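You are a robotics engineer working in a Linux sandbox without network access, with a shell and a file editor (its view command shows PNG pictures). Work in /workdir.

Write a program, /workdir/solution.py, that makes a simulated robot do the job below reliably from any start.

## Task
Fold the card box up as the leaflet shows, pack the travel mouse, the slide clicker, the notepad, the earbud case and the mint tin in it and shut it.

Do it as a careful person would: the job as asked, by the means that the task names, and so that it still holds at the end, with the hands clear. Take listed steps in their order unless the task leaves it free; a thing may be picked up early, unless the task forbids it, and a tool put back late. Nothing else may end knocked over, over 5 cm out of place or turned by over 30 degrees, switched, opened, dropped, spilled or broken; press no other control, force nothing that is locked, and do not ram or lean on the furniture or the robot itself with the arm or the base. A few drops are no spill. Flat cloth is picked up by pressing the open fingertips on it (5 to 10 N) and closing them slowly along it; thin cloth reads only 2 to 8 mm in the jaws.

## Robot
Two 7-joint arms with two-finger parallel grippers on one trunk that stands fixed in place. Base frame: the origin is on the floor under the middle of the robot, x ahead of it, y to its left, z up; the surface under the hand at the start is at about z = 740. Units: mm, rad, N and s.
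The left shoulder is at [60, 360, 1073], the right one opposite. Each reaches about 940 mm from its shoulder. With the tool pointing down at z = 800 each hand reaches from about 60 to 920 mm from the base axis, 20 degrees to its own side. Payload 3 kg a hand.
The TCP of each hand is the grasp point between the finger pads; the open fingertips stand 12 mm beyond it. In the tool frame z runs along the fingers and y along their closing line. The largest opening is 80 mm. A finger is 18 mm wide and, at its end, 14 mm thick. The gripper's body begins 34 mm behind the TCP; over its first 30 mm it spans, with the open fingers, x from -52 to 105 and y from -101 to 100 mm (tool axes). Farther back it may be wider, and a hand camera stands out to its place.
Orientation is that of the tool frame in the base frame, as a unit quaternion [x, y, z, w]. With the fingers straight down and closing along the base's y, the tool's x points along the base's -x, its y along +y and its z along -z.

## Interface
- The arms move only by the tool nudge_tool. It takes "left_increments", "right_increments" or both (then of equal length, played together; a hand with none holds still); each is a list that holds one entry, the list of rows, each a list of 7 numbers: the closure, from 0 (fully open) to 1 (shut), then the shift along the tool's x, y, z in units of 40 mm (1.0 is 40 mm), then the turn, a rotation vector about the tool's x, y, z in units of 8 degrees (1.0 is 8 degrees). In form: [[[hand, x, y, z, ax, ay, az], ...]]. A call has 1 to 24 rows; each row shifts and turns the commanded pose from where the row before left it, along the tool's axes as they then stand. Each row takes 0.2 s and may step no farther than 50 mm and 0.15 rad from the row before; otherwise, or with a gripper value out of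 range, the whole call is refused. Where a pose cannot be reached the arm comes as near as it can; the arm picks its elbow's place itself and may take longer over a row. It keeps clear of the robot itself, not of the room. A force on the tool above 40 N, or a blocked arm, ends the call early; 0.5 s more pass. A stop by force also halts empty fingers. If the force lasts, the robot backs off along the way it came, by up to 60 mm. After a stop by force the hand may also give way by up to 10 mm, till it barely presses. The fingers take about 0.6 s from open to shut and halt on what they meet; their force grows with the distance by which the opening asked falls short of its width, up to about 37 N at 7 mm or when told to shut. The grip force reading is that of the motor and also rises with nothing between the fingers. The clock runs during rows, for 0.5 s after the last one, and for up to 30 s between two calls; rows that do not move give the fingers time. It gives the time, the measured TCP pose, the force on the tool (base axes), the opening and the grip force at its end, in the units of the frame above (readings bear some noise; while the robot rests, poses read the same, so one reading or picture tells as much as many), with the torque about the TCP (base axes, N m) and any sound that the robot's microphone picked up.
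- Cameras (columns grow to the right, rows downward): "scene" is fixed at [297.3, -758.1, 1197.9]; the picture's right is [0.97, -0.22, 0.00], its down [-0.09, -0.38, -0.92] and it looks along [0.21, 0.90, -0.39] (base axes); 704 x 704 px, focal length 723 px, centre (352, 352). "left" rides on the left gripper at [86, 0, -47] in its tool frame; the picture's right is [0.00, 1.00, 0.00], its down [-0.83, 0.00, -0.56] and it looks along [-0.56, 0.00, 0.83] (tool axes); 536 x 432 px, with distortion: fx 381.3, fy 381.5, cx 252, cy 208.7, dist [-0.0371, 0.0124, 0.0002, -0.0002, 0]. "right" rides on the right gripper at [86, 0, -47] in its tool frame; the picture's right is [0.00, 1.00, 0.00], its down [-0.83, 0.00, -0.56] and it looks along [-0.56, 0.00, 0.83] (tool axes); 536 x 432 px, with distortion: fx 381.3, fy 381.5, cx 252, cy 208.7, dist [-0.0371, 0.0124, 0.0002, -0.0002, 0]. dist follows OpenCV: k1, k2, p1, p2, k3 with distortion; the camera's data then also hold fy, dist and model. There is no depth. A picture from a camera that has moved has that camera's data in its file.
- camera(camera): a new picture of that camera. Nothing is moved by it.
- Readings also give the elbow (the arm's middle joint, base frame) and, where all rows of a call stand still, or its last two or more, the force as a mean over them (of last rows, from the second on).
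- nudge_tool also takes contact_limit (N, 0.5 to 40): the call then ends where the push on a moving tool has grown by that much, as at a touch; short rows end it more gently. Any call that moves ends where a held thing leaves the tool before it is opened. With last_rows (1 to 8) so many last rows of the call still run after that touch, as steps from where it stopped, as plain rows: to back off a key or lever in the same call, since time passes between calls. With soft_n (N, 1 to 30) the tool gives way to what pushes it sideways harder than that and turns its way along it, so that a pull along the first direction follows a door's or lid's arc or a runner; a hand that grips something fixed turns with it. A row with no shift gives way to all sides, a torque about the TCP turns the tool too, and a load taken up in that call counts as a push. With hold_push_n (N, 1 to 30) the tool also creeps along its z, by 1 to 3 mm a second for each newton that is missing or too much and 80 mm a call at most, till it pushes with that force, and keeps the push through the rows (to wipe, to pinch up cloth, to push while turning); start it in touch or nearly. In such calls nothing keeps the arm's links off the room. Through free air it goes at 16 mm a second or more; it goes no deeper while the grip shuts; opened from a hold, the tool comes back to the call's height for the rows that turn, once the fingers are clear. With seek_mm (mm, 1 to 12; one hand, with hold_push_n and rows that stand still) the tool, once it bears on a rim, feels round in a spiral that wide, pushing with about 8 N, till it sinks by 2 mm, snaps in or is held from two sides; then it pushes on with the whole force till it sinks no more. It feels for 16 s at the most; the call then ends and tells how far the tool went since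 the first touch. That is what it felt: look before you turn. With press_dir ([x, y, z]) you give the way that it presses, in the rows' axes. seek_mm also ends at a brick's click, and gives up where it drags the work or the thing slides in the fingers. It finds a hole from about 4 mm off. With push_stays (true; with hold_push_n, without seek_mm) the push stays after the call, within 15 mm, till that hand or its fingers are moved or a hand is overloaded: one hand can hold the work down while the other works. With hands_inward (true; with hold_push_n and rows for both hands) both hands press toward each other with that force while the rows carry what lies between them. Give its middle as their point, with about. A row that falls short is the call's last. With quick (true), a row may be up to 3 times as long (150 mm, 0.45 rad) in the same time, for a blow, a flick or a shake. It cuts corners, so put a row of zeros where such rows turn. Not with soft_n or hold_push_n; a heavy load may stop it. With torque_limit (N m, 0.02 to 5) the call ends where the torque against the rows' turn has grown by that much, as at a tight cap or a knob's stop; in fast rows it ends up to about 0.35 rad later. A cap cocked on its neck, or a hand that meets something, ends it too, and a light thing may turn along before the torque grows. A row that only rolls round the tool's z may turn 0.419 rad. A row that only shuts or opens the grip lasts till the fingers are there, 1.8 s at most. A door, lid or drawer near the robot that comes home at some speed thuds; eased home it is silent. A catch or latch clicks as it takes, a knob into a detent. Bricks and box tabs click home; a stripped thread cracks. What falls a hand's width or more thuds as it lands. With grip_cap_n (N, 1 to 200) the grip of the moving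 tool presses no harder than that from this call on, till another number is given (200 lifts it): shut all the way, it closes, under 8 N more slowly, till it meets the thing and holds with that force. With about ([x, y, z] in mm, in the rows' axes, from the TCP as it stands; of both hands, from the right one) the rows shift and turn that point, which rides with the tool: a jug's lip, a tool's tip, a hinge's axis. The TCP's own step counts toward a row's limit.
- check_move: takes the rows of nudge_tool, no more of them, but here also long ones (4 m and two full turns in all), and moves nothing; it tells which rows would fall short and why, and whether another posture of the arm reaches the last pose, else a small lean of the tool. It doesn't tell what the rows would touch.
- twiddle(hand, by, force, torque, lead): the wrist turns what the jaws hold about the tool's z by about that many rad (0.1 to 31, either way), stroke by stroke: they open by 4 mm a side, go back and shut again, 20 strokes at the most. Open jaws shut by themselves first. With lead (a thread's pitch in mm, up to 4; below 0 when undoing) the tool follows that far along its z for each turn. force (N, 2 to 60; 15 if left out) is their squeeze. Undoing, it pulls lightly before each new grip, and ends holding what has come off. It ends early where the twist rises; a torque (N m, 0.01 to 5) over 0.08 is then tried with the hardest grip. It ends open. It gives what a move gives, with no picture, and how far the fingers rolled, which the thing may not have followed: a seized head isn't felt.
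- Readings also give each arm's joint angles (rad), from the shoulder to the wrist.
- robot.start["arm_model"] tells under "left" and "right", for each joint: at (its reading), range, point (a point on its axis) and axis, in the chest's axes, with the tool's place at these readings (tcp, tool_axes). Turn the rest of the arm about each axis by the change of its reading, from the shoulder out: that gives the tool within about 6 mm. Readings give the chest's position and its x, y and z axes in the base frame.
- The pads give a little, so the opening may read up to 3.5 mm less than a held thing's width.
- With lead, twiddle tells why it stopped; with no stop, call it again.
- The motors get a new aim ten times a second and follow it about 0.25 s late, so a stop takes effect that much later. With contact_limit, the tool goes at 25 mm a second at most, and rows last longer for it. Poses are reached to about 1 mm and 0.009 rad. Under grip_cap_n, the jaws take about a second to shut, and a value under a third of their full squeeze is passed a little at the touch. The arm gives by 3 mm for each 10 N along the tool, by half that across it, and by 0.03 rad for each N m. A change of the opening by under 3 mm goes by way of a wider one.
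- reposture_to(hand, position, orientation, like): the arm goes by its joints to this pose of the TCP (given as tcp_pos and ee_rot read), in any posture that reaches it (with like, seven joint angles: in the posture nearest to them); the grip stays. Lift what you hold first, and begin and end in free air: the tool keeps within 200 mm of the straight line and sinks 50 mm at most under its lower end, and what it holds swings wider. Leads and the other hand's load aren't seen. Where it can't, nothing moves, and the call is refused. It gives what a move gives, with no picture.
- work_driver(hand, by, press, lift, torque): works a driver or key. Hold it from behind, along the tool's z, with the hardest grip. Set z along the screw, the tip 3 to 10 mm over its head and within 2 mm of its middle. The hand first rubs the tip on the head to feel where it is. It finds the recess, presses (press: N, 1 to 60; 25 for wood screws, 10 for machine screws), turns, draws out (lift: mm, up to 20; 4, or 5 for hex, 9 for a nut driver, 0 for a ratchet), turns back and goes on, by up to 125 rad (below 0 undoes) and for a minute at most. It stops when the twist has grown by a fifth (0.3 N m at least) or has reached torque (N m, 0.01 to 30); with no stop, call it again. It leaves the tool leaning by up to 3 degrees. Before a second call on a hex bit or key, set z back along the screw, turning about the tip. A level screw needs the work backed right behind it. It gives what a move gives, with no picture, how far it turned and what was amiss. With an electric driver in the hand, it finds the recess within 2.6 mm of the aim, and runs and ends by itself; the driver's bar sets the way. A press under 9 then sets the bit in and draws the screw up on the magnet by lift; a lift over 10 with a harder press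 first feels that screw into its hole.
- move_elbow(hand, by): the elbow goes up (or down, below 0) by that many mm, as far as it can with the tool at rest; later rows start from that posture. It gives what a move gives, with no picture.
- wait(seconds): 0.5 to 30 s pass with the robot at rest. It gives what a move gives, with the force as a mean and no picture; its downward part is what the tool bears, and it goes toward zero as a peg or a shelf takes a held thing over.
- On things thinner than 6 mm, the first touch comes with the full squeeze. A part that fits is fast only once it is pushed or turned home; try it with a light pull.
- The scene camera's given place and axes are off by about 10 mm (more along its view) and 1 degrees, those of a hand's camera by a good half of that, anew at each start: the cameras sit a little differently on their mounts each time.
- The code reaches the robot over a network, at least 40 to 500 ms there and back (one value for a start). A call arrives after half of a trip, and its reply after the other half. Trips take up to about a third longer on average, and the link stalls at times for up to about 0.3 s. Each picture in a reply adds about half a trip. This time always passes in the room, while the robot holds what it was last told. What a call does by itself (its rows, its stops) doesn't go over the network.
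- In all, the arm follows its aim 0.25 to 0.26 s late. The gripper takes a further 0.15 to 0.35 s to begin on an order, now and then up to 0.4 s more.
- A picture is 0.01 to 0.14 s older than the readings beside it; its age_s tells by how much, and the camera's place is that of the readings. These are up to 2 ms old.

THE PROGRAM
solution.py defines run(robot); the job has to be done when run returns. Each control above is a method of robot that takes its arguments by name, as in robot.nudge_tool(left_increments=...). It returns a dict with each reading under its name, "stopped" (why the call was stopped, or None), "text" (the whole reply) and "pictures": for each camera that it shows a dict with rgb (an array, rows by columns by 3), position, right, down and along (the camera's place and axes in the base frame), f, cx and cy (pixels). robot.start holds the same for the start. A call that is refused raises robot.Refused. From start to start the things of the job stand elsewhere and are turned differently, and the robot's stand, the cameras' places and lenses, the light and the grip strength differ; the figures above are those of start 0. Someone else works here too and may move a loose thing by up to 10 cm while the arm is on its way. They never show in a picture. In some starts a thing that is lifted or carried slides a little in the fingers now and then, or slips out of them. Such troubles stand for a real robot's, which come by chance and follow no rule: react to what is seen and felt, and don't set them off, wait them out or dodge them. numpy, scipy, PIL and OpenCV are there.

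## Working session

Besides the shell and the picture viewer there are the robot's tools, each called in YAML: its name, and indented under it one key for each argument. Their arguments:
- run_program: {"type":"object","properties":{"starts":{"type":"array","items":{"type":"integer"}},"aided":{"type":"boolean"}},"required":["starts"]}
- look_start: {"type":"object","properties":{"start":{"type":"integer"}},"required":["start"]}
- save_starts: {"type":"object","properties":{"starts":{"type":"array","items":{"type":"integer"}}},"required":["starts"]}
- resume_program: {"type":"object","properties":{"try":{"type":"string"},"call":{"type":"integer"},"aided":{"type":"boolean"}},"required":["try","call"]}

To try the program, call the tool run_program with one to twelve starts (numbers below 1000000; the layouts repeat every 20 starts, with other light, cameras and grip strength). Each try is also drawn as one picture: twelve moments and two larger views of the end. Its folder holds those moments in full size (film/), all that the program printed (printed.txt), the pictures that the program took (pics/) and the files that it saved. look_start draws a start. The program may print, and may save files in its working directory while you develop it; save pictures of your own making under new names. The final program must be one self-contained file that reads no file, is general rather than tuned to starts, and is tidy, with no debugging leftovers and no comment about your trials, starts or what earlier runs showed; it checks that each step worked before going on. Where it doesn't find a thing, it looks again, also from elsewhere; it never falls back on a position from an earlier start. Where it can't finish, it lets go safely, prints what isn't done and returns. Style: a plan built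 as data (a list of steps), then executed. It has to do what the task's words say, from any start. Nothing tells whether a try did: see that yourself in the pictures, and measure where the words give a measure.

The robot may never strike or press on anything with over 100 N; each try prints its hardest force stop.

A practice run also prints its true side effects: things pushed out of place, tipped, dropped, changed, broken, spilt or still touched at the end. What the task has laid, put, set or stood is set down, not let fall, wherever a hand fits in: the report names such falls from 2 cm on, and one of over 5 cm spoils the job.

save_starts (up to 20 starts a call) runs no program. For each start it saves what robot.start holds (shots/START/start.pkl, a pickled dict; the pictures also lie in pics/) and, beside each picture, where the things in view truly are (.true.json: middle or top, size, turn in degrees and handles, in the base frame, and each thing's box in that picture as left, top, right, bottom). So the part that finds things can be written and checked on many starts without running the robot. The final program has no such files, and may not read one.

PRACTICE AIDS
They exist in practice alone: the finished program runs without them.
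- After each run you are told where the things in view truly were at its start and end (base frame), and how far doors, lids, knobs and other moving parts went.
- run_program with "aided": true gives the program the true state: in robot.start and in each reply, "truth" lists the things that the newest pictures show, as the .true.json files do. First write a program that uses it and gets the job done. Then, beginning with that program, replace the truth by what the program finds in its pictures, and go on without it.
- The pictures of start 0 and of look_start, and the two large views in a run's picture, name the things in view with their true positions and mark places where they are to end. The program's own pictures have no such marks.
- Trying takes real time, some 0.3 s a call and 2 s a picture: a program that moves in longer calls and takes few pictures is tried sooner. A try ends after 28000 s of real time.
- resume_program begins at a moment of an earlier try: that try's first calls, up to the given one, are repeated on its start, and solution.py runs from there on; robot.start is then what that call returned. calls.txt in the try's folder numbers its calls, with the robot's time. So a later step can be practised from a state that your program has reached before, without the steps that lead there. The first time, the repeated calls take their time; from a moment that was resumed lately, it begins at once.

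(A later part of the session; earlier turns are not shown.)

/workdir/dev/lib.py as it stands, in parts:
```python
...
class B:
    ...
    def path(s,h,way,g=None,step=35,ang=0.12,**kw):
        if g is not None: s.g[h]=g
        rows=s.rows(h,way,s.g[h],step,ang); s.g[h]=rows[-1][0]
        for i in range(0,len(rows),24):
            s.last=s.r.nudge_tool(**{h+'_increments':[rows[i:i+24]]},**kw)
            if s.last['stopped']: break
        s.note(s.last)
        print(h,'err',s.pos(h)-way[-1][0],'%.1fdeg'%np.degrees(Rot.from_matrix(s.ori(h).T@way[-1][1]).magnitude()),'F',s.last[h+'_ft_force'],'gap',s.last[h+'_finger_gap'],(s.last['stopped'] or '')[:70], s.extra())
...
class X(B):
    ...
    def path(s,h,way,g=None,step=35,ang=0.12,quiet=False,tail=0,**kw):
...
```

run_program:
  starts: [100,101,102,103,104,105,106,107,108,109,110,111]
  aided: false

```text
start 100: the program ran to its end; ended at 1273 s after 600 calls; force stops 1, the hardest at 42 N; side effects: none; picture: runs/086_start100/film.png
truly, at the start (base frame, mm): card box middle [408.0, 200.0, 741.0], turned 5.0 degrees; travel mouse middle [330.0, -77.0, 754.0], turned -62.0 degrees; card box inside top [407.0, 202.0, 743.0], turned 5.0 degrees; slide clicker middle [443.0, -216.0, 749.0], turned 157.0 degrees; notepad middle [320.0, -202.0, 750.0], turned -15.0 degrees; earbud case middle [676.0, -76.0, 751.0], turned 56.0 degrees; mint tin middle [521.0, -29.0, 749.0], turned 162.0 degrees; card box right side middle [528.0, 210.0, 741.0], turned to 0.0 degrees (shut 90.0, open 0.0); card box right front ear middle [537.0, 102.0, 741.0], turned to -0.0 degrees (shut 90.0, open 0.0); box leaflet middle [702.0, 210.0, 873.0], turned -81.0 degrees; card box front wall middle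 [416.0, 94.0, 741.0], turned to -0.0 degrees (shut 90.0, open 0.0); card box right back ear middle [520.0, 315.0, 741.0], turned to 0.0 degrees (shut 90.0, open 0.0); green bag roll middle [545.0, -325.0, 822.0], turned -90.0 degrees; card box back wall middle [399.0, 306.0, 741.0], turned to -0.0 degrees (shut 90.0, open 0.0); card box wall top middle [418.0, 66.0, 741.0], turned to -0.0 degrees (shut 90.0, open 0.0); card box inner wall middle [420.0, 39.0, 741.0], turned to 0.0 degrees (shut 90.0, open 0.0)
truly, at the end (base frame, mm): card box middle [400.0, 137.0, 741.0], turned -1.0 degrees; blue bag roll middle [355.0, -325.0, 822.0], turned -90.0 degrees; black bag roll middle [450.0, -325.0, 822.0], turned -90.0 degrees; green bag roll middle [545.0, -325.0, 822.0], turned -90.0 degrees; rod middle [450.0, -414.0, 760.0], turned -90.0 degrees; rod middle [450.0, -454.0, 760.0], turned -90.0 degrees; rod rest middle [450.0, -455.0, 751.0], turned 0.0 degrees; rod middle [450.0, -494.0, 760.0], turned -90.0 degrees; card box back wall middle [401.0, 220.0, 766.0], turned to 87.4 degrees (shut 90.0, open 0.0); card box left back ear middle [331.0, 216.0, 766.0], turned to 89.4 degrees (shut 90.0, open 0.0); card box wall top middle [399.0, 59.0, 791.0], turned to 88.9 degrees (shut 90.0, open 0.0); card box front wall middle [399.0, 55.0, 766.0], turned to 89.5 degrees (shut 90.0, open 0.0); card box inner wall middle [399.0, 62.0, 767.0], turned to 91.6 degrees (shut 90.0, open 0.0); card box lid flap middle [399.0, 66.0, 772.0], turned to 86.2 degrees (shut 90.0, open 0.0); card box lid middle [400.0, 144.0, 791.0], turned to 92.0 degrees (shut 90.0, open 0.0)
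truly, parts that move: card box right side turns from 90 (shut) to 0 (open) degrees: 0 at the start, 0 to 147.4 on the way, 89.2 at the end; card box right front ear turns from 90 (shut) to 0 (open) degrees: -0 at the start, -26 to 148.8 on the way, 89.6 at the end; card box front wall turns from 90 (shut) to 0 (open) degrees: -0 at the start, -0.8 to 91.5 on the way, 89.5 at the end; card box right back ear turns from 90 (shut) to 0 (open) degrees: 0 at the start, -26.4 to 147.6 on the way, 89.4 at the end; card box back wall turns from 90 (shut) to 0 (open) degrees: -0 at the start, -0.5 to 90.5 on the way, 87.4 at the end; card box wall top turns from 90 (shut) to 0 (open) degrees: -0 at the start, -0.2 to 88.9 on the way, 88.9 at the end; card box inner wall turns from 90 (shut) to 0 (open) degrees: 0 at the start, 0 to 122.6 on the way, 91.6 at the end; card box left side turns from 90 (shut) to 0 (open) degrees: 0 at the start, 0 to 145.7 on the way, 89.1 at the end
shut the lid: stopped in row 3 (left hand): the force on the tool passed its limit at 42 N (the readings are from after the stop); the commanded pose is now the measured one
The box is packed and shut.

start 101: the program ran to its end; ended at 1420 s after 619 calls; force stops 0; side effects: none; picture: runs/086_start101/film.png
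truly, at the start (base frame, mm): card box middle [503.0, 71.0, 741.0], turned -2.0 degrees; travel mouse middle [437.0, -222.0, 754.0], turned 96.0 degrees; card box inside top [503.0, 72.0, 743.0], turned -2.0 degrees; slide clicker middle [481.0, -319.0, 749.0], turned -73.0 degrees; notepad middle [589.0, -280.0, 750.0], turned -7.0 degrees; earbud case middle [548.0, -168.0, 751.0], turned 71.0 degrees; mint tin middle [671.0, -349.0, 749.0], turned -72.0 degrees; black bag roll middle [500.0, -475.0, 822.0], turned -90.0 degrees; green bag roll middle [595.0, -475.0, 822.0], turned -90.0 degrees; blue bag roll middle [405.0, -475.0, 822.0], turned -90.0 degrees; card box right back ear middle [628.0, 172.0, 741.0], turned to 0.0 degrees (shut 90.0, open 0.0); card box right side middle [624.0, 66.0, 741.0], turned to 0.0 degrees (shut 90.0, open 0.0); rod middle [500.0, -564.0, 760.0], turned -90.0 degrees; card box back wall middle [507.0, 177.0, 741.0], turned to -0.0 degrees (shut 90.0, open 0.0); rod middle [500.0, -604.0, 760.0], turned -90.0 degrees; box leaflet middle [785.0, -15.0, 873.0], turned -90.0 degrees
truly, at the end (base frame, mm): card box middle [409.0, 9.0, 741.0], turned -1.0 degrees; blue bag roll middle [405.0, -475.0, 822.0], turned -90.0 degrees; black bag roll middle [500.0, -475.0, 822.0], turned -90.0 degrees; card box wall top middle [408.0, -70.0, 791.0], turned to 89.0 degrees (shut 90.0, open 0.0); card box front wall middle [408.0, -73.0, 766.0], turned to 89.5 degrees (shut 90.0, open 0.0); card box lid flap middle [408.0, -62.0, 771.0], turned to 85.8 degrees (shut 90.0, open 0.0); card box inner wall middle [408.0, -67.0, 767.0], turned to 91.5 degrees (shut 90.0, open 0.0); green bag roll middle [595.0, -475.0, 822.0],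 turned -90.0 degrees; card box lid middle [409.0, 16.0, 791.0], turned to 92.5 degrees (shut 90.0, open 0.0); card box left lid wing middle [316.0, 14.0, 772.0], turned to 88.7 degrees (shut 90.0, open 0.0); card box left side middle [312.0, 10.0, 766.0], turned to 89.2 degrees (shut 90.0, open 0.0); card box right side middle [506.0, 7.0, 766.0], turned to 89.2 degrees (shut 90.0, open 0.0); rod middle [500.0, -564.0, 760.0], turned -90.0 degrees; rod middle [500.0, -604.0, 760.0], turned -90.0 degrees; card box back wall middle [410.0, 91.0, 766.0], turned to 87.4 degrees (shut 90.0, open 0.0); rod rest middle [500.0, -605.0, 751.0], turned 0.0 degrees
truly, parts that move: card box right back ear turns from 90 (shut) to 0 (open) degrees: 0 at the start, -23.3 to 147.9 on the way, 89.4 at the end; card box right side turns from 90 (shut) to 0 (open) degrees: 0 at the start, 0 to 146.3 on the way, 89.2 at the end; card box back wall turns from 90 (shut) to 0 (open) degrees: -0 at the start, -1.1 to 90.5 on the way, 87.4 at the end; card box right lid wing turns from 90 (shut) to 0 (open) degrees: 0 at the start, 0 to 148.7 on the way, 87.7 at the end; card box right front ear turns from 90 (shut) to 0 (open) degrees: -0 at the start, -23 to 149.5 on the way, 89.6 at the end; card box lid turns from 90 (shut) to 0 (open) degrees: 0 at the start, -3.7 to 92.5 on the way, 92.5 at the end; card box front wall turns from 90 (shut) to 0 (open) degrees: -0 at the start, -1.3 to 91.4 on the way, 89.5 at the end; card box wall top turns from 90 (shut) to 0 (open) degrees: -0 at the start, -0.2 to 89 on the way, 89 at the end
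raise the near side: the near side is not between the fingers
The box is packed and shut.

start 102: the program ran to its end; ended at 1191 s after 612 calls; force stops 0; side effects: none; picture: runs/086_start102/film.png
truly, at the start (base frame, mm): card box middle [589.0, 266.0, 741.0], turned -25.0 degrees; travel mouse middle [456.0, -19.0, 754.0], turned 1.0 degrees; card box inside top [590.0, 268.0, 743.0], turned -25.0 degrees; slide clicker middle [491.0, -183.0, 749.0], turned 109.0 degrees; notepad middle [629.0, -151.0, 750.0], turned -101.0 degrees; earbud case middle [726.0, -125.0, 751.0], turned -173.0 degrees; mint tin middle [665.0, -5.0, 749.0], turned 152.0 degrees; black bag roll middle [600.0, -275.0, 822.0], turned -90.0 degrees; card box left front ear middle [434.0, 220.0, 741.0], turned to -0.0 degrees (shut 90.0, open 0.0); blue bag roll middle [505.0, -275.0, 822.0], turned -90.0 degrees; green bag roll middle [695.0, -275.0, 822.0], turned -90.0 degrees; card box left side middle [479.0, 317.0, 741.0], turned to 0.0 degrees (shut 90.0, open 0.0); card box front wall middle [544.0, 170.0, 741.0], turned to -0.0 degrees (shut 90.0, open 0.0); card box wall top middle [532.0, 145.0, 741.0], turned to -0.0 degrees (shut 90.0, open 0.0); card box inner wall middle [521.0, 120.0, 741.0], turned to -0.0 degrees (shut 90.0, open 0.0); card box left back ear middle [524.0, 413.0, 741.0], turned to 0.0 degrees (shut 90.0, open 0.0)
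truly, at the end (base frame, mm): card box middle [512.0, 172.0, 741.0], turned 1.0 degrees; blue bag roll middle [505.0, -275.0, 822.0], turned -90.0 degrees; black bag roll middle [600.0, -275.0, 822.0], turned -90.0 degrees; rod middle [600.0, -363.0, 760.0], turned -90.0 degrees; green bag roll middle [695.0, -275.0, 822.0], turned -90.0 degrees; rod middle [600.0, -403.0, 760.0], turned -90.0 degrees; rod rest middle [600.0, -405.0, 751.0], turned 0.0 degrees; rod middle [600.0, -443.0, 760.0], turned -90.0 degrees; card box back wall middle [511.0, 255.0, 766.0], turned to 87.4 degrees (shut 90.0, open 0.0); card box lid middle [512.0, 179.0, 790.0], turned to 92.6 degrees (shut 90.0, open 0.0); card box left lid wing middle [419.0, 175.0, 772.0], turned to 87.7 degrees (shut 90.0, open 0.0); card box left side middle [415.0, 171.0, 766.0], turned to 89.2 degrees (shut 90.0, open 0.0); card box wall top middle [513.0, 94.0, 791.0], turned to 88.2 degrees (shut 90.0, open 0.0)
truly, parts that move: card box left front ear turns from 90 (shut) to 0 (open) degrees: -0 at the start, -12.9 to 150 on the way, 89.6 at the end; card box left side turns from 90 (shut) to 0 (open) degrees: 0 at the start, 0 to 142.3 on the way, 89.2 at the end; card box front wall turns from 90 (shut) to 0 (open) degrees: -0 at the start, -0.3 to 91 on the way, 89.5 at the end; card box wall top turns from 90 (shut) to 0 (open) degrees: -0 at the start, -0.1 to 88.2 on the way, 88.2 at the end; card box inner wall turns from 90 (shut) to 0 (open) degrees: -0 at the start, -0 to 124.9 on the way, 92.3 at the end; card box left back ear turns from 90 (shut) to 0 (open) degrees: 0 at the start, -0.7 to 146.2 on the way, 89.4 at the end; card box back wall turns from 90 (shut) to 0 (open) degrees: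 -0 at the start, -4 to 90.5 on the way, 87.4 at the end; card box right side turns from 90 (shut) to 0 (open) degrees: 0 at the start, 0 to 144.3 on the way, 89.2 at the end
pack the slide clicker: the fingertips have not met the slide clicker
pack the mint tin: the mint tin has slipped from the jaws
The box is packed and shut.

start 103: the program ran to its end; ended at 1387 s after 628 calls; force stops 3, the hardest at 40 N; side effects: none; picture: runs/086_start103/film.png
truly, at the start (base frame, mm): card box middle [519.0, 117.0, 741.0], turned 23.0 degrees; travel mouse middle [457.0, -170.0, 754.0], turned -70.0 degrees; card box inside top [519.0, 119.0, 743.0], turned 23.0 degrees; slide clicker middle [628.0, -242.0, 749.0], turned 111.0 degrees; notepad middle [514.0, -264.0, 750.0], turned 79.0 degrees; earbud case middle [683.0, -330.0, 751.0], turned -70.0 degrees; mint tin middle [629.0, -139.0, 749.0], turned 54.0 degrees; blue bag roll middle [455.0, -425.0, 822.0], turned -90.0 degrees; black bag roll middle [550.0, -425.0, 822.0], turned -90.0 degrees; card box right side middle [631.0, 165.0, 741.0], turned to 0.0 degrees (shut 90.0, open 0.0); green bag roll middle [645.0, -425.0, 822.0], turned -90.0 degrees; card box right front ear middle [673.0, 66.0, 741.0], turned to -0.0 degrees (shut 90.0, open 0.0); card box front wall middle [561.0, 19.0, 741.0], turned to -0.0 degrees (shut 90.0, open 0.0); card box right back ear middle [589.0, 262.0, 741.0], turned to 0.0 degrees (shut 90.0, open 0.0); card box back wall middle [478.0, 215.0, 741.0], turned to -0.0 degrees (shut 90.0, open 0.0); card box wall top middle [572.0, -6.0, 741.0], turned to 0.0 degrees (shut 90.0, open 0.0)
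truly, at the end (base frame, mm): card box middle [460.0, 44.0, 741.0], turned 0.0 degrees; blue bag roll middle [455.0, -425.0, 822.0], turned -90.0 degrees; black bag roll middle [550.0, -425.0, 822.0], turned -90.0 degrees; card box wall top middle [460.0, -34.0, 791.0], turned to 88.9 degrees (shut 90.0, open 0.0); card box front wall middle [460.0, -38.0, 766.0], turned to 89.5 degrees (shut 90.0, open 0.0); green bag roll middle [645.0, -425.0, 822.0], turned -90.0 degrees; card box lid flap middle [460.0, -27.0, 771.0], turned to 85.9 degrees (shut 90.0, open 0.0); card box inner wall middle [460.0, -31.0, 767.0], turned to 91.6 degrees (shut 90.0, open 0.0); rod middle [550.0, -513.0, 760.0], turned -90.0 degrees; card box lid middle [460.0, 51.0, 791.0], turned to 92.3 degrees (shut 90.0, open 0.0); card box left lid wing middle [369.0, 48.0, 772.0], turned to 92.9 degrees (shut 90.0, open 0.0); card box left side middle [364.0, 44.0, 766.0], turned to 89.2 degrees (shut 90.0, open 0.0); rod middle [550.0, -553.0, 760.0], turned -90.0 degrees; rod rest middle [550.0, -555.0, 751.0], turned 0.0 degrees; card box right side middle [557.0, 44.0, 766.0], turned to 89.2 degrees (shut 90.0, open 0.0); rod middle [550.0, -593.0, 760.0], turned -90.0 degrees
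truly, parts that move: card box right side turns from 90 (shut) to 0 (open) degrees: 0 at the start, 0 to 146.2 on the way, 89.2 at the end; card box right front ear turns from 90 (shut) to 0 (open) degrees: -0 at the start, -22.7 to 149.2 on the way, 89.6 at the end; card box front wall turns from 90 (shut) to 0 (open) degrees: -0 at the start, -0.9 to 94 on the way, 89.5 at the end; card box right back ear turns from 90 (shut) to 0 (open) degrees: 0 at the start, -23.1 to 148.5 on the way, 89.4 at the end; card box back wall turns from 90 (shut) to 0 (open) degrees: -0 at the start, -0.5 to 90.5 on the way, 87.4 at the end; card box wall top turns from 90 (shut) to 0 (open) degrees: 0 at the start, -0.2 to 88.9 on the way, 88.9 at the end; card box inner wall turns from 90 (shut) to 0 (open) degrees: 0 at the start, 0 to 123.2 on the way, 91.6 at the end; card box left side turns from 90 (shut) to 0 (open) degrees: 0 at the start, 0 to 148.2 on the way, 89.2 at the end
set the near side square: the near side stands at only 71 degrees
set the near wing square: the near wing stands at only 84 degrees
The box is packed and shut.

start 104: the program ran to its end; ended at 1134 s after 537 calls; force stops 0; side effects: none; picture: runs/086_start104/film.png
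truly, at the start (base frame, mm): card box middle [561.0, 140.0, 741.0], turned 10.0 degrees; travel mouse middle [594.0, -280.0, 754.0], turned -89.0 degrees; card box inside top [560.0, 141.0, 743.0], turned 10.0 degrees; slide clicker middle [479.0, -246.0, 749.0], turned -133.0 degrees; notepad middle [766.0, -245.0, 750.0], turned -78.0 degrees; earbud case middle [742.0, -152.0, 751.0], turned 31.0 degrees; mint tin middle [600.0, -126.0, 749.0], turned 99.0 degrees; blue bag roll middle [505.0, -425.0, 822.0], turned -90.0 degrees; black bag roll middle [600.0, -425.0, 822.0], turned -90.0 degrees; card box back wall middle [542.0, 244.0, 741.0], turned to -0.0 degrees (shut 90.0, open 0.0); card box right side middle [680.0, 161.0, 741.0], turned to 0.0 degrees (shut 90.0, open 0.0); green bag roll middle [695.0, -425.0, 822.0], turned -90.0 degrees; card box left side middle [441.0, 118.0, 741.0], turned to 0.0 degrees (shut 90.0, open 0.0); card box right back ear middle [661.0, 265.0, 741.0], turned to 0.0 degrees (shut 90.0, open 0.0); card box front wall middle [580.0, 35.0, 741.0], turned to -0.0 degrees (shut 90.0, open 0.0); card box left back ear middle [423.0, 222.0, 741.0], turned to 0.0 degrees (shut 90.0, open 0.0)
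truly, at the end (base frame, mm): card box middle [510.0, 54.0, 741.0], turned 0.0 degrees; blue bag roll middle [505.0, -425.0, 822.0], turned -90.0 degrees; black bag roll middle [600.0, -425.0, 822.0], turned -90.0 degrees; card box wall top middle [510.0, -25.0, 791.0], turned to 88.6 degrees (shut 90.0, open 0.0); card box front wall middle [510.0, -28.0, 766.0], turned to 89.5 degrees (shut 90.0, open 0.0); card box inner wall middle [510.0, -21.0, 767.0], turned to 91.9 degrees (shut 90.0, open 0.0); card box lid flap middle [510.0, -17.0, 770.0], turned to 85.6 degrees (shut 90.0, open 0.0); green bag roll middle [695.0, -425.0, 822.0], turned -90.0 degrees; rod middle [600.0, -514.0, 760.0], turned -90.0 degrees; card box left side middle [414.0, 54.0, 766.0], turned to 89.3 degrees (shut 90.0, open 0.0); card box left lid wing middle [418.0, 58.0, 772.0], turned to 90.1 degrees (shut 90.0, open 0.0); card box lid middle [510.0, 61.0, 790.0], turned to 92.6 degrees (shut 90.0, open 0.0); rod middle [600.0, -554.0, 760.0], turned -90.0 degrees; rod rest middle [600.0, -555.0, 751.0], turned 0.0 degrees
truly, parts that move: card box back wall turns from 90 (shut) to 0 (open) degrees: -0 at the start, -1.6 to 90.5 on the way, 87.4 at the end; card box right side turns from 90 (shut) to 0 (open) degrees: 0 at the start, 0 to 145.6 on the way, 89.3 at the end; card box left side turns from 90 (shut) to 0 (open) degrees: 0 at the start, 0 to 145.9 on the way, 89.3 at the end; card box right back ear turns from 90 (shut) to 0 (open) degrees: 0 at the start, -21.4 to 149 on the way, 89.4 at the end; card box front wall turns from 90 (shut) to 0 (open) degrees: -0 at the start, -1.2 to 90.9 on the way, 89.5 at the end; card box left back ear turns from 90 (shut) to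 0 (open) degrees: 0 at the start, -7.9 to 149.8 on the way, 89.4 at the end; card box wall top turns from 90 (shut) to 0 (open) degrees: -0 at the start, -0.1 to 88.6 on the way, 88.6 at the end; card box lid turns from 90 (shut) to 0 (open) degrees: 0 at the start, -3.6 to 92.7 on the way, 92.6 at the end
The box is packed and shut.

start 105: the program ran to its end; ended at 1301 s after 643 calls; force stops 1, the hardest at 46 N; side effects: none; picture: runs/086_start105/film.png
truly, at the start (base frame, mm): card box middle [403.0, 245.0, 741.0], turned 1.0 degrees; travel mouse middle [349.0, -58.0, 754.0], turned -131.0 degrees; card box inside top [403.0, 246.0, 743.0], turned 1.0 degrees; slide clicker middle [423.0, -198.0, 749.0], turned -30.0 degrees; notepad middle [573.0, -109.0, 750.0], turned 119.0 degrees; earbud case middle [481.0, -22.0, 751.0], turned -95.0 degrees; mint tin middle [587.0, -232.0, 749.0], turned -98.0 degrees; green bag roll middle [545.0, -325.0, 822.0], turned -90.0 degrees; black bag roll middle [450.0, -325.0, 822.0], turned -90.0 degrees; box leaflet middle [723.0, 274.0, 873.0], turned -94.0 degrees; blue bag roll middle [355.0, -325.0, 822.0], turned -90.0 degrees; rod middle [450.0, -414.0, 760.0], turned -90.0 degrees; card box right back ear middle [522.0, 352.0, 741.0], turned to 0.0 degrees (shut 90.0, open 0.0); card box right side middle [524.0, 247.0, 741.0], turned to 0.0 degrees (shut 90.0, open 0.0); rod middle [450.0, -454.0, 760.0], turned -90.0 degrees; rod rest middle [450.0, -455.0, 751.0], turned 0.0 degrees
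truly, at the end (base frame, mm): card box middle [406.0, 177.0, 741.0], turned -4.0 degrees; blue bag roll middle [355.0, -325.0, 822.0], turned -90.0 degrees; black bag roll middle [450.0, -325.0, 822.0], turned -90.0 degrees; green bag roll middle [545.0, -325.0, 822.0], turned -90.0 degrees; rod middle [450.0, -414.0, 760.0], turned -90.0 degrees; rod middle [450.0, -454.0, 760.0], turned -90.0 degrees; rod rest middle [450.0, -455.0, 751.0], turned 0.0 degrees; rod middle [450.0, -494.0, 760.0], turned -90.0 degrees; card box back wall middle [412.0, 259.0, 766.0], turned to 87.4 degrees (shut 90.0, open 0.0); card box lid middle [407.0, 184.0, 790.0], turned to 92.6 degrees (shut 90.0, open 0.0); card box left lid wing middle [314.0, 187.0, 772.0], turned to 88.5 degrees (shut 90.0, open 0.0); box leaflet middle [724.0, 274.0, 873.0], turned -94.0 degrees; card box left side middle [310.0, 183.0, 766.0], turned to 89.2 degrees (shut 90.0, open 0.0); card box right side middle [503.0, 170.0, 766.0], turned to 89.2 degrees (shut 90.0, open 0.0); card box wall top middle [401.0, 98.0, 791.0], turned to 88.7 degrees (shut 90.0, open 0.0); card box front wall middle [401.0, 95.0, 766.0], turned to 89.5 degrees (shut 90.0, open 0.0)
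truly, parts that move: card box right back ear turns from 90 (shut) to 0 (open) degrees: 0 at the start, -23.7 to 148.8 on the way, 89.4 at the end; card box right side turns from 90 (shut) to 0 (open) degrees: 0 at the start, 0 to 146.4 on the way, 89.2 at the end; card box right lid wing turns from 90 (shut) to 0 (open) degrees: 0 at the start, 0 to 150.2 on the way, 87.8 at the end; card box right front ear turns from 90 (shut) to 0 (open) degrees: -0 at the start, -23.4 to 148.6 on the way, 89.6 at the end; card box back wall turns from 90 (shut) to 0 (open) degrees: -0 at the start, -1.3 to 90.5 on the way, 87.4 at the end; card box front wall turns from 90 (shut) to 0 (open) degrees: -0 at the start, -1 to 96.3 on the way, 89.5 at the end; card box left side turns from 90 (shut) to 0 (open) degrees: 0 at the start, 0 to 144 on the way, 89.2 at the end; card box left back ear turns from 90 (shut) to 0 (open) degrees: 0 at the start, -4.7 to 147.5 on the way, 89.4 at the end
raise the front wall: a pose is out of reach
pack the mint tin: the fingertips have not met the mint tin
shut the lid: stopped in row 6 (left hand): the force on the tool passed its limit at 46 N (the readings are from after the stop); the commanded pose is now the measured one
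The box is packed and shut.

start 106: the program ran to its end; ended at 1540 s after 710 calls; force stops 2, the hardest at 40 N; side effects: none; picture: runs/086_start106/film.png
truly, at the start (base frame, mm): card box middle [469.0, 188.0, 741.0], turned -5.0 degrees; travel mouse middle [541.0, -193.0, 754.0], turned 93.0 degrees; card box inside top [470.0, 190.0, 743.0], turned -5.0 degrees; slide clicker middle [371.0, -218.0, 749.0], turned 165.0 degrees; notepad middle [664.0, -99.0, 750.0], turned -86.0 degrees; earbud case middle [319.0, -42.0, 751.0], turned 59.0 degrees; mint tin middle [422.0, -87.0, 749.0], turned 124.0 degrees; green bag roll middle [545.0, -325.0, 822.0], turned -90.0 degrees; black bag roll middle [450.0, -325.0, 822.0], turned -90.0 degrees; box leaflet middle [714.0, 194.0, 873.0], turned -93.0 degrees; blue bag roll middle [355.0, -325.0, 822.0], turned -90.0 degrees; card box right side middle [590.0, 178.0, 741.0], turned to 0.0 degrees (shut 90.0, open 0.0); rod middle [450.0, -414.0, 760.0], turned -90.0 degrees; card box right back ear middle [599.0, 283.0, 741.0], turned to 0.0 degrees (shut 90.0, open 0.0); rod middle [450.0, -454.0, 760.0], turned -90.0 degrees; card box right front ear middle [581.0, 71.0, 741.0], turned to -0.0 degrees (shut 90.0, open 0.0)
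truly, at the end (base frame, mm): card box middle [399.0, 135.0, 741.0], turned 0.0 degrees; blue bag roll middle [355.0, -325.0, 822.0], turned -90.0 degrees; black bag roll middle [450.0, -325.0, 822.0], turned -90.0 degrees; green bag roll middle [545.0, -325.0, 822.0], turned -90.0 degrees; rod middle [450.0, -414.0, 760.0], turned -90.0 degrees; rod middle [450.0, -454.0, 760.0], turned -90.0 degrees; rod rest middle [450.0, -455.0, 751.0], turned 0.0 degrees; rod middle [450.0, -494.0, 760.0], turned -90.0 degrees; card box back wall middle [399.0, 218.0, 766.0], turned to 87.5 degrees (shut 90.0, open 0.0); card box wall top middle [399.0, 57.0, 791.0], turned to 88.9 degrees (shut 90.0, open 0.0); card box front wall middle [399.0, 53.0, 766.0], turned to 89.5 degrees (shut 90.0, open 0.0); card box inner wall middle [399.0, 60.0, 767.0], turned to 91.6 degrees (shut 90.0, open 0.0); card box lid middle [399.0, 142.0, 790.0], turned to 92.7 degrees (shut 90.0, open 0.0)
truly, parts that move: card box right side turns from 90 (shut) to 0 (open) degrees: 0 at the start, 0 to 145.2 on the way, 89.3 at the end; card box right back ear turns from 90 (shut) to 0 (open) degrees: 0 at the start, -20.6 to 147 on the way, 89.4 at the end; card box right front ear turns from 90 (shut) to 0 (open) degrees: -0 at the start, -20.3 to 149.1 on the way, 89.6 at the end; card box back wall turns from 90 (shut) to 0 (open) degrees: -0 at the start, -0.8 to 90.5 on the way, 87.5 at the end; card box front wall turns from 90 (shut) to 0 (open) degrees: -0 at the start, -0.7 to 90.9 on the way, 89.5 at the end; card box left back ear turns from 90 (shut) to 0 (open) degrees: 0 at the start, -4.7 to 148.2 on the way, 89.4 at the end; card box left side turns from 90 (shut) to 0 (open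) degrees: 0 at the start, 0 to 143.9 on the way, 89.3 at the end; card box left lid wing turns from 90 (shut) to 0 (open) degrees: 0 at the start, 0 to 148.3 on the way, 87.7 at the end
raise the near side: the near side is not between the fingers
The box is packed and shut.

start 107: the program ran to its end; ended at 1330 s after 625 calls; force stops 2, the hardest at 40 N; side effects: none; picture: runs/086_start107/film.png
truly, at the start (base frame, mm): card box middle [496.0, 174.0, 741.0], turned -17.0 degrees; travel mouse middle [425.0, -165.0, 754.0], turned -122.0 degrees; card box inside top [497.0, 175.0, 743.0], turned -17.0 degrees; slide clicker middle [592.0, -202.0, 749.0], turned 170.0 degrees; notepad middle [673.0, -107.0, 750.0], turned 51.0 degrees; earbud case middle [539.0, -107.0, 751.0], turned -174.0 degrees; mint tin middle [678.0, -190.0, 749.0], turned -159.0 degrees; black bag roll middle [550.0, -375.0, 822.0], turned -90.0 degrees; blue bag roll middle [455.0, -375.0, 822.0], turned -90.0 degrees; green bag roll middle [645.0, -375.0, 822.0], turned -90.0 degrees; rod middle [550.0, -463.0, 760.0], turned -90.0 degrees; rod middle [550.0, -503.0, 760.0], turned -90.0 degrees; card box back wall middle [528.0, 275.0, 741.0], turned to -0.0 degrees (shut 90.0, open 0.0); card box right back ear middle [643.0, 239.0, 741.0], turned to 0.0 degrees (shut 90.0, open 0.0); rod rest middle [550.0, -505.0, 751.0], turned 0.0 degrees; card box lid middle [557.0, 372.0, 741.0], turned to 0.0 degrees (shut 90.0, open 0.0)
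truly, at the end (base frame, mm): card box middle [460.0, 69.0, 741.0], turned -1.0 degrees; blue bag roll middle [455.0, -375.0, 822.0], turned -90.0 degrees; black bag roll middle [550.0, -375.0, 822.0], turned -90.0 degrees; green bag roll middle [645.0, -375.0, 822.0], turned -90.0 degrees; card box wall top middle [459.0, -9.0, 791.0], turned to 88.1 degrees (shut 90.0, open 0.0); rod middle [550.0, -463.0, 760.0], turned -90.0 degrees; card box front wall middle [459.0, -13.0, 766.0], turned to 89.5 degrees (shut 90.0, open 0.0); card box lid flap middle [459.0, -2.0, 772.0], turned to 86.2 degrees (shut 90.0, open 0.0); card box inner wall middle [459.0, -6.0, 767.0], turned to 92.5 degrees (shut 90.0, open 0.0); rod middle [550.0, -503.0, 760.0], turned -90.0 degrees; rod rest middle [550.0, -505.0, 751.0], turned 0.0 degrees; rod middle [550.0, -543.0, 760.0], turned -90.0 degrees; card box lid middle [460.0, 76.0, 791.0], turned to 92.0 degrees (shut 90.0, open 0.0); card box left lid wing middle [368.0, 74.0, 772.0], turned to 91.8 degrees (shut 90.0, open 0.0); card box left side middle [363.0, 70.0, 766.0], turned to 89.2 degrees (shut 90.0, open 0.0); card box back wall middle [460.0, 152.0, 766.0], turned to 87.4 degrees (shut 90.0, open 0.0)
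truly, parts that move: card box back wall turns from 90 (shut) to 0 (open) degrees: -0 at the start, -2.5 to 90.5 on the way, 87.4 at the end; card box right back ear turns from 90 (shut) to 0 (open) degrees: 0 at the start, -18 to 147.5 on the way, 89.4 at the end; card box lid turns from 90 (shut) to 0 (open) degrees: 0 at the start, -3.4 to 92.1 on the way, 92 at the end; card box right lid wing turns from 90 (shut) to 0 (open) degrees: 0 at the start, 0 to 153.4 on the way, 89.8 at the end; card box right side turns from 90 (shut) to 0 (open) degrees: 0 at the start, 0 to 144.2 on the way, 89.2 at the end; card box left back ear turns from 90 (shut) to 0 (open) degrees: 0 at the start, -3.2 to 147.1 on the way, 89.4 at the end; card box left side turns from 90 (shut) to 0 (open) degrees: 0 at the start, 0 to 143.4 on the way, 89.2 at the end; card box left lid wing turns from 90 (shut) to 0 (open) degrees: 0 at the start, 0 to 154.9 on the way, 91.8 at the end
set the near wing square: the near wing stands at only 85 degrees
The box is packed and shut.

start 108: the program ran to its end; ended at 1430 s after 717 calls; force stops 2, the hardest at 43 N; side effects: none; picture: runs/086_start108/film.png
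truly, at the start (base frame, mm): card box middle [492.0, 181.0, 741.0], turned -15.0 degrees; travel mouse middle [500.0, -95.0, 754.0], turned 150.0 degrees; card box inside top [493.0, 183.0, 743.0], turned -15.0 degrees; slide clicker middle [500.0, -223.0, 749.0], turned 95.0 degrees; notepad middle [641.0, -250.0, 750.0], turned -172.0 degrees; earbud case middle [691.0, -174.0, 751.0], turned 160.0 degrees; mint tin middle [647.0, -69.0, 749.0], turned 6.0 degrees; black bag roll middle [550.0, -325.0, 822.0], turned -90.0 degrees; green bag roll middle [645.0, -325.0, 822.0], turned -90.0 degrees; blue bag roll middle [455.0, -325.0, 822.0], turned -90.0 degrees; box leaflet middle [809.0, 270.0, 873.0], turned -93.0 degrees; rod middle [550.0, -414.0, 760.0], turned -90.0 degrees; card box right back ear middle [636.0, 253.0, 741.0], turned to 0.0 degrees (shut 90.0, open 0.0); rod middle [550.0, -454.0, 760.0], turned -90.0 degrees; card box back wall middle [519.0, 284.0, 741.0], turned to -0.0 degrees (shut 90.0, open 0.0); card box right lid wing middle [653.0, 356.0, 741.0], turned to 0.0 degrees (shut 90.0, open 0.0)
truly, at the end (base frame, mm): card box middle [465.0, 92.0, 741.0], turned -1.0 degrees; blue bag roll middle [455.0, -325.0, 822.0], turned -90.0 degrees; black bag roll middle [550.0, -325.0, 822.0], turned -90.0 degrees; green bag roll middle [645.0, -325.0, 822.0], turned -90.0 degrees; rod middle [550.0, -414.0, 760.0], turned -90.0 degrees; rod middle [550.0, -454.0, 760.0], turned -90.0 degrees; rod rest middle [550.0, -455.0, 751.0], turned 0.0 degrees; card box wall top middle [464.0, 14.0, 791.0], turned to 88.9 degrees (shut 90.0, open 0.0); rod middle [550.0, -494.0, 760.0], turned -90.0 degrees; card box front wall middle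 [464.0, 11.0, 766.0], turned to 89.5 degrees (shut 90.0, open 0.0); card box inner wall middle [464.0, 17.0, 767.0], turned to 91.6 degrees (shut 90.0, open 0.0); card box back wall middle [465.0, 175.0, 766.0], turned to 87.4 degrees (shut 90.0, open 0.0); card box lid middle [465.0, 100.0, 791.0], turned to 92.2 degrees (shut 90.0, open 0.0); card box left lid wing middle [374.0, 97.0, 772.0], turned to 94.6 degrees (shut 90.0, open 0.0); card box left side middle [368.0, 94.0, 766.0], turned to 89.2 degrees (shut 90.0, open 0.0)
truly, parts that move: card box right back ear turns from 90 (shut) to 0 (open) degrees: 0 at the start, -13 to 149.1 on the way, 89.4 at the end; card box back wall turns from 90 (shut) to 0 (open) degrees: -0 at the start, -3 to 90.5 on the way, 87.4 at the end; card box right lid wing turns from 90 (shut) to 0 (open) degrees: 0 at the start, 0 to 153.5 on the way, 89.8 at the end; card box right side turns from 90 (shut) to 0 (open) degrees: 0 at the start, 0 to 142.2 on the way, 89.2 at the end; card box lid turns from 90 (shut) to 0 (open) degrees: 0 at the start, -3.8 to 92.3 on the way, 92.2 at the end; card box right front ear turns from 90 (shut) to 0 (open) degrees: -0 at the start, -12.7 to 148.6 on the way, 89.6 at the end; card box left back ear turns from 90 (shut) to 0 (open) degrees: 0 at the start, -0.5 to 148.6 on the way, 89.4 at the end; card box left side turns from 90 (shut) to 0 (open) degrees: 0 at the start, 0 to 139.9 on the way, 89.2 at the end
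raise the near side: the near side is not between the fingers
raise the near side: the near side is not between the fingers
roll the inner wall in: stopped in row 4 (right hand): the force on the tool passed its limit at 43 N (the readings are from after the stop); the commanded pose is now the measured one
set the near wing square: the near wing stands at only 85 degrees
pack the mint tin: the mint tin does not go down into its place
shut the lid: stopped in row 4 (left hand): the force on the tool passed its limit at 40 N (the readings are from after the stop); the commanded pose is now the measured one
The box is packed and shut.

start 109: the program ran to its end; ended at 1445 s after 699 calls; force stops 6, the hardest at 41 N; side effects: none; picture: runs/086_start109/film.png
truly, at the start (base frame, mm): card box middle [511.0, 232.0, 741.0], turned 30.0 degrees; travel mouse middle [440.0, -66.0, 754.0], turned 73.0 degrees; card box inside top [510.0, 234.0, 743.0], turned 30.0 degrees; slide clicker middle [630.0, -68.0, 749.0], turned 24.0 degrees; notepad middle [509.0, -196.0, 750.0], turned -55.0 degrees; earbud case middle [711.0, -244.0, 751.0], turned -139.0 degrees; mint tin middle [602.0, -227.0, 749.0], turned -158.0 degrees; green bag roll middle [645.0, -325.0, 822.0], turned -90.0 degrees; black bag roll middle [550.0, -325.0, 822.0], turned -90.0 degrees; blue bag roll middle [455.0, -325.0, 822.0], turned -90.0 degrees; card box left side middle [406.0, 172.0, 741.0], turned to 0.0 degrees (shut 90.0, open 0.0); card box back wall middle [458.0, 325.0, 741.0], turned to -0.0 degrees (shut 90.0, open 0.0); card box front wall middle [564.0, 140.0, 741.0], turned to -0.0 degrees (shut 90.0, open 0.0); card box left back ear middle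 [353.0, 264.0, 741.0], turned to 0.0 degrees (shut 90.0, open 0.0); card box wall top middle [578.0, 116.0, 741.0], turned to -0.0 degrees (shut 90.0, open 0.0); card box right side middle [616.0, 293.0, 741.0], turned to 0.0 degrees (shut 90.0, open 0.0)
truly, at the end (base frame, mm): card box middle [460.0, 125.0, 741.0], turned -1.0 degrees; blue bag roll middle [455.0, -325.0, 822.0], turned -90.0 degrees; black bag roll middle [550.0, -325.0, 822.0], turned -90.0 degrees; green bag roll middle [645.0, -325.0, 822.0], turned -90.0 degrees; rod middle [550.0, -414.0, 760.0], turned -90.0 degrees; rod middle [550.0, -454.0, 760.0], turned -90.0 degrees; rod rest middle [550.0, -455.0, 751.0], turned 0.0 degrees; rod middle [550.0, -494.0, 760.0], turned -90.0 degrees; card box wall top middle [459.0, 47.0, 791.0], turned to 89.1 degrees (shut 90.0, open 0.0); card box back wall middle [461.0, 208.0, 766.0], turned to 87.4 degrees (shut 90.0, open 0.0); card box left front ear middle [391.0, 48.0, 766.0], turned to 89.6 degrees (shut 90.0, open 0.0); card box front wall middle [459.0, 43.0, 766.0], turned to 89.5 degrees (shut 90.0, open 0.0); card box inner wall middle [459.0, 50.0, 767.0], turned to 91.4 degrees (shut 90.0, open 0.0); card box lid flap middle [459.0, 55.0, 770.0], turned to 85.6 degrees (shut 90.0, open 0.0); card box lid middle [460.0, 132.0, 790.0], turned to 92.6 degrees (shut 90.0, open 0.0)
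truly, parts that move: card box left side turns from 90 (shut) to 0 (open) degrees: 0 at the start, 0 to 144.1 on the way, 89 at the end; card box back wall turns from 90 (shut) to 0 (open) degrees: -0 at the start, -0.9 to 90.5 on the way, 87.4 at the end; card box front wall turns from 90 (shut) to 0 (open) degrees: -0 at the start, -1.2 to 98.8 on the way, 89.5 at the end; card box left back ear turns from 90 (shut) to 0 (open) degrees: 0 at the start, -4.9 to 149 on the way, 89.4 at the end; card box wall top turns from 90 (shut) to 0 (open) degrees: -0 at the start, -0.1 to 89.1 on the way, 89.1 at the end; card box right side turns from 90 (shut) to 0 (open) degrees: 0 at the start, 0 to 146.4 on the way, 89.3 at the end; card box left front ear turns from 90 (shut) to 0 (open) degrees: -0 at the start, -17.5 to 148.3 on the way, 89.6 at the end; card box inner wall turns from 90 (shut) to 0 (open) degrees: 0 at the start, 0 to 123.3 on the way, 91.4 at the end
roll the inner wall in: stopped in row 3 (right hand): the force on the tool passed its limit at 41 N (the readings are from after the stop); the commanded pose is now the measured one
set the near wing square: the near wing stands at only 86 degrees
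The box is packed and shut.

start 110: the program ran to its end; ended at 1188 s after 564 calls; force stops 0; side effects: none; picture: runs/086_start110/film.png
truly, at the start (base frame, mm): card box middle [549.0, 168.0, 741.0], turned 8.0 degrees; travel mouse middle [509.0, -123.0, 754.0], turned 71.0 degrees; card box inside top [548.0, 170.0, 743.0], turned 8.0 degrees; slide clicker middle [582.0, -250.0, 749.0], turned 136.0 degrees; notepad middle [680.0, -200.0, 750.0], turned -14.0 degrees; earbud case middle [647.0, -71.0, 751.0], turned 41.0 degrees; mint tin middle [770.0, -204.0, 749.0], turned 34.0 degrees; black bag roll middle [600.0, -375.0, 822.0], turned -90.0 degrees; blue bag roll middle [505.0, -375.0, 822.0], turned -90.0 degrees; green bag roll middle [695.0, -375.0, 822.0], turned -90.0 degrees; card box right side middle [668.0, 185.0, 741.0], turned to 0.0 degrees (shut 90.0, open 0.0); card box right front ear middle [684.0, 79.0, 741.0], turned to -0.0 degrees (shut 90.0, open 0.0); card box front wall middle [564.0, 63.0, 741.0], turned to -0.0 degrees (shut 90.0, open 0.0); card box wall top middle [568.0, 35.0, 741.0], turned to -0.0 degrees (shut 90.0, open 0.0); box leaflet middle [876.0, 134.0, 873.0], turned -86.0 degrees; card box inner wall middle [572.0, 8.0, 741.0], turned to 0.0 degrees (shut 90.0, open 0.0)
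truly, at the end (base frame, mm): card box middle [511.0, 103.0, 741.0], turned -1.0 degrees; blue bag roll middle [505.0, -375.0, 822.0], turned -90.0 degrees; black bag roll middle [600.0, -375.0, 822.0], turned -90.0 degrees; green bag roll middle [695.0, -375.0, 822.0], turned -90.0 degrees; rod middle [600.0, -463.0, 760.0], turned -90.0 degrees; card box wall top middle [510.0, 24.0, 791.0], turned to 88.9 degrees (shut 90.0, open 0.0); card box front wall middle [510.0, 21.0, 766.0], turned to 89.5 degrees (shut 90.0, open 0.0); rod middle [600.0, -503.0, 760.0], turned -90.0 degrees; card box inner wall middle [511.0, 27.0, 767.0], turned to 91.6 degrees (shut 90.0, open 0.0); rod rest middle [600.0, -505.0, 751.0], turned 0.0 degrees; card box left back ear middle [443.0, 182.0, 766.0], turned to 89.4 degrees (shut 90.0, open 0.0); card box back wall middle [512.0, 185.0, 766.0], turned to 87.4 degrees (shut 90.0, open 0.0); rod middle [600.0, -543.0, 760.0], turned -90.0 degrees
truly, parts that move: card box right side turns from 90 (shut) to 0 (open) degrees: 0 at the start, 0 to 145.4 on the way, 89.2 at the end; card box right front ear turns from 90 (shut) to 0 (open) degrees: -0 at the start, -20.7 to 148.9 on the way, 89.6 at the end; card box front wall turns from 90 (shut) to 0 (open) degrees: -0 at the start, -2 to 90.9 on the way, 89.5 at the end; card box wall top turns from 90 (shut) to 0 (open) degrees: -0 at the start, -0.1 to 88.9 on the way, 88.9 at the end; card box inner wall turns from 90 (shut) to 0 (open) degrees: 0 at the start, 0 to 122.7 on the way, 91.6 at the end; card box right back ear turns from 90 (shut) to 0 (open) degrees: 0 at the start, -21 to 148.6 on the way, 89.4 at the end; card box back wall turns from 90 (shut) to 0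 (open) degrees: -0 at the start, -1.1 to 90.5 on the way, 87.4 at the end; card box left side turns from 90 (shut) to 0 (open) degrees: 0 at the start, 0 to 142.5 on the way, 89.2 at the end
pack the earbud case: the earbud case is not in the jaws
The box is packed and shut.

start 111: the program ran to its end; ended at 1212 s after 559 calls; force stops 0; side effects: none; picture: runs/086_start111/film.png
truly, at the start (base frame, mm): card box middle [546.0, 91.0, 741.0], turned -22.0 degrees; travel mouse middle [514.0, -208.0, 754.0], turned 92.0 degrees; card box inside top [547.0, 93.0, 743.0], turned -22.0 degrees; slide clicker middle [704.0, -173.0, 749.0], turned 70.0 degrees; notepad middle [488.0, -303.0, 750.0], turned 145.0 degrees; earbud case middle [655.0, -278.0, 751.0], turned -31.0 degrees; mint tin middle [767.0, -359.0, 749.0], turned 153.0 degrees; blue bag roll middle [505.0, -475.0, 822.0], turned -90.0 degrees; black bag roll middle [600.0, -475.0, 822.0], turned -90.0 degrees; green bag roll middle [695.0, -475.0, 822.0], turned -90.0 degrees; rod middle [600.0, -564.0, 760.0], turned -90.0 degrees; card box back wall middle [586.0, 190.0, 741.0], turned to -0.0 degrees (shut 90.0, open 0.0); card box right back ear middle [698.0, 143.0, 741.0], turned to 0.0 degrees (shut 90.0, open 0.0); card box lid middle [624.0, 283.0, 741.0], turned to 0.0 degrees (shut 90.0, open 0.0); rod middle [600.0, -604.0, 760.0], turned -90.0 degrees; card box right side middle [658.0, 45.0, 741.0], turned to 0.0 degrees (shut 90.0, open 0.0)
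truly, at the end (base frame, mm): card box middle [511.0, -5.0, 741.0], turned 0.0 degrees; travel mouse middle [453.0, -15.0, 757.0], turned 180.0 degrees; blue bag roll middle [505.0, -475.0, 822.0], turned -90.0 degrees; card box wall top middle [511.0, -83.0, 791.0], turned to 89.1 degrees (shut 90.0, open 0.0); card box front wall middle [511.0, -86.0, 766.0], turned to 89.5 degrees (shut 90.0, open 0.0); card box lid flap middle [511.0, -75.0, 770.0], turned to 85.6 degrees (shut 90.0, open 0.0); card box inner wall middle [511.0, -80.0, 767.0], turned to 91.4 degrees (shut 90.0, open 0.0); black bag roll middle [600.0, -475.0, 822.0], turned -90.0 degrees; card box left lid wing middle [419.0, 0.0, 772.0], turned to 87.7 degrees (shut 90.0, open 0.0); card box left side middle [415.0, -4.0, 766.0], turned to 89.3 degrees (shut 90.0, open 0.0); card box lid middle [511.0, 3.0, 790.0], turned to 92.6 degrees (shut 90.0, open 0.0); green bag roll middle [695.0, -475.0, 822.0], turned -90.0 degrees; card box right side middle [608.0, -5.0, 766.0], turned to 89.3 degrees (shut 90.0, open 0.0); card box left back ear middle [442.0, 74.0, 766.0], turned to 89.4 degrees (shut 90.0, open 0.0); rod middle [600.0, -564.0, 760.0], turned -90.0 degrees; card box back wall middle [512.0, 78.0, 766.0], turned to 87.4 degrees (shut 90.0, open 0.0)
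truly, parts that move: card box back wall turns from 90 (shut) to 0 (open) degrees: -0 at the start, -1.7 to 90.5 on the way, 87.4 at the end; card box right back ear turns from 90 (shut) to 0 (open) degrees: 0 at the start, -21.4 to 148 on the way, 89.4 at the end; card box lid turns from 90 (shut) to 0 (open) degrees: 0 at the start, -3.8 to 92.7 on the way, 92.6 at the end; card box right side turns from 90 (shut) to 0 (open) degrees: 0 at the start, 0 to 145.6 on the way, 89.3 at the end; card box left back ear turns from 90 (shut) to 0 (open) degrees: 0 at the start, -2.8 to 148.1 on the way, 89.4 at the end; card box right lid wing turns from 90 (shut) to 0 (open) degrees: 0 at the start, 0 to 154.2 on the way, 90.2 at the end; card box left side turns from 90 (shut) to 0 (open) degrees: 0 at the start, 0 to 143.3 on the way, 89.3 at the end; card box left lid wing turns from 90 (shut) to 0 (open) degrees: 0 at the start, 0 to 148.6 on the way, 87.7 at the end
The box is packed and shut.
```

```bash
cd /workdir; cp solution.py dev/final_086.py; ls runs/086_start100 runs/086_start100/film; ls runs/086_start100/pics | tail -8; ls runs/086_start100/pics | wc -l; tail -3 runs/086_start100/calls.txt | cut -c1-200
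```

```text
runs/086_start100:
calls.txt
film
film.png
pics
printed.txt
solution.py

runs/086_start100/film:
00_0s.png
01_38s.png
02_91s.png
03_132s.png
04_194s.png
05_306s.png
06_427s.png
07_654s.png
08_767s.png
09_898s.png
10_1110s.png
11_1273s.png
629_left.json
629_left.png
632_left.json
632_left.png
654_left.json
654_left.png
657_left.json
657_left.png
140
598 1268.1 s wait
599 1271.2 s nudge_tool
600 1273.3 s reposture_to
```

View /workdir/runs/086_start108/film.png

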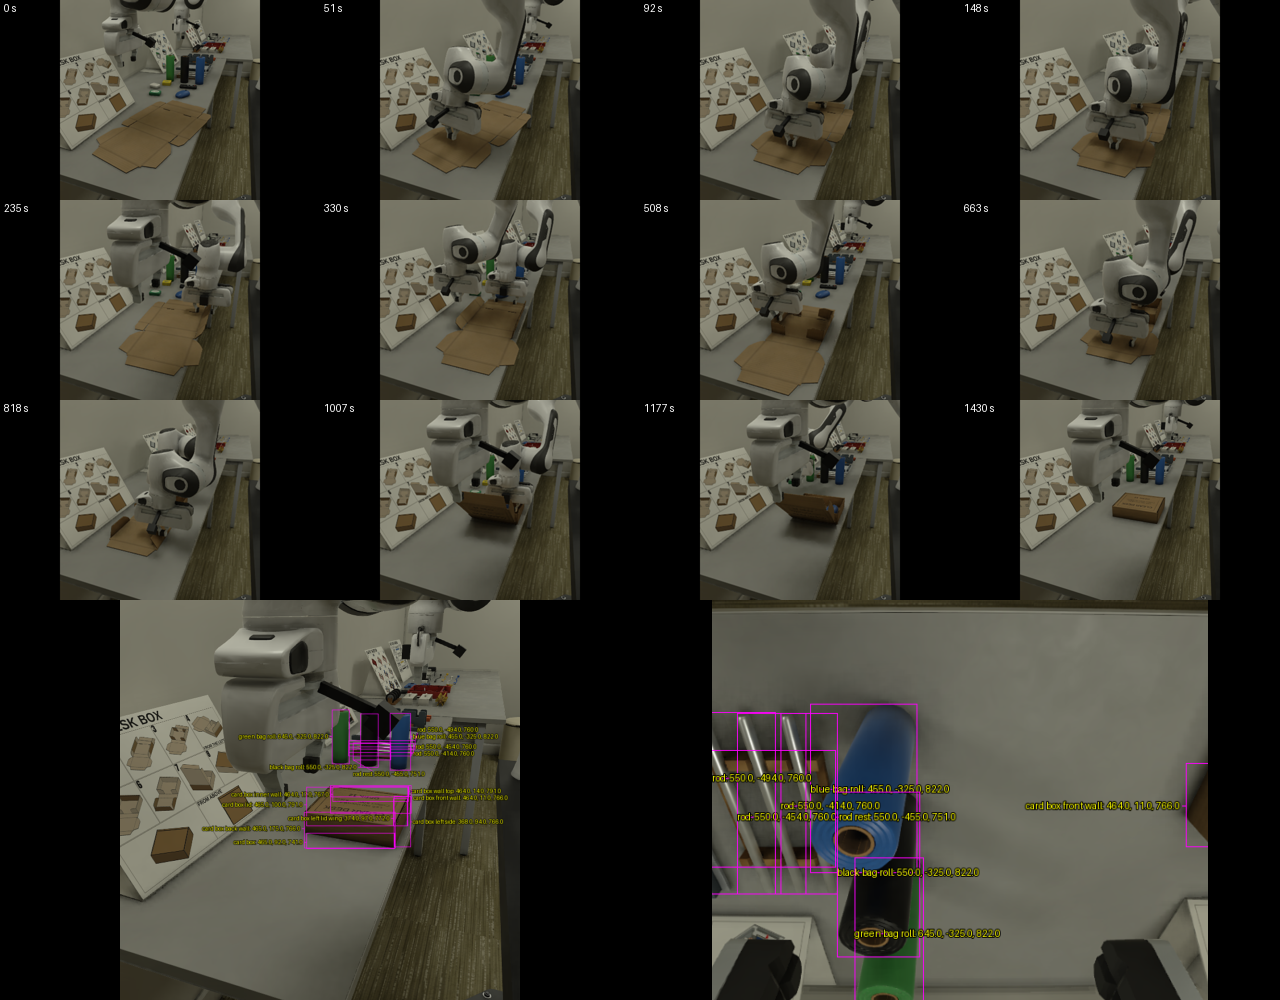

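```bash
cd /workdir; cat > dev/ends.py <<'EOF'
import sys,glob,cv2,numpy as np,os
rows=[]
for d in sorted(glob.glob('/workdir/runs/%s_*'%sys.argv[1])):
    P=sorted(glob.glob(d+'/pics/*.png'),key=lambda p:int(os.path.basename(p).split('_')[0]))
    R=[p for p in P if 'right' in p][-1]; L=[p for p in P if 'left' in p][-2:]
    ims=[cv2.imread(R)[60:400,60:480],cv2.imread(L[0])[60:400,60:480]]
    ims=[cv2.resize(np.clip(i*(125/i.mean()),0,255).astype(np.uint8),(315,255),interpolation=cv2.INTER_AREA) for i in ims]
    im=np.hstack(ims); cv2.putText(im,d.split('start')[-1],(4,20),0,0.7,(0,255,255),2); rows.append(im)
while len(rows)%3: rows.append(rows[0]*0)
cv2.imwrite('/workdir/pics/ends_%s.png'%sys.argv[1],np.vstack([np.hstack(rows[i:i+3]) for i in range(0,len(rows),3)]))
EOF
python3 dev/ends.py 086
```

```text
(no output)
```

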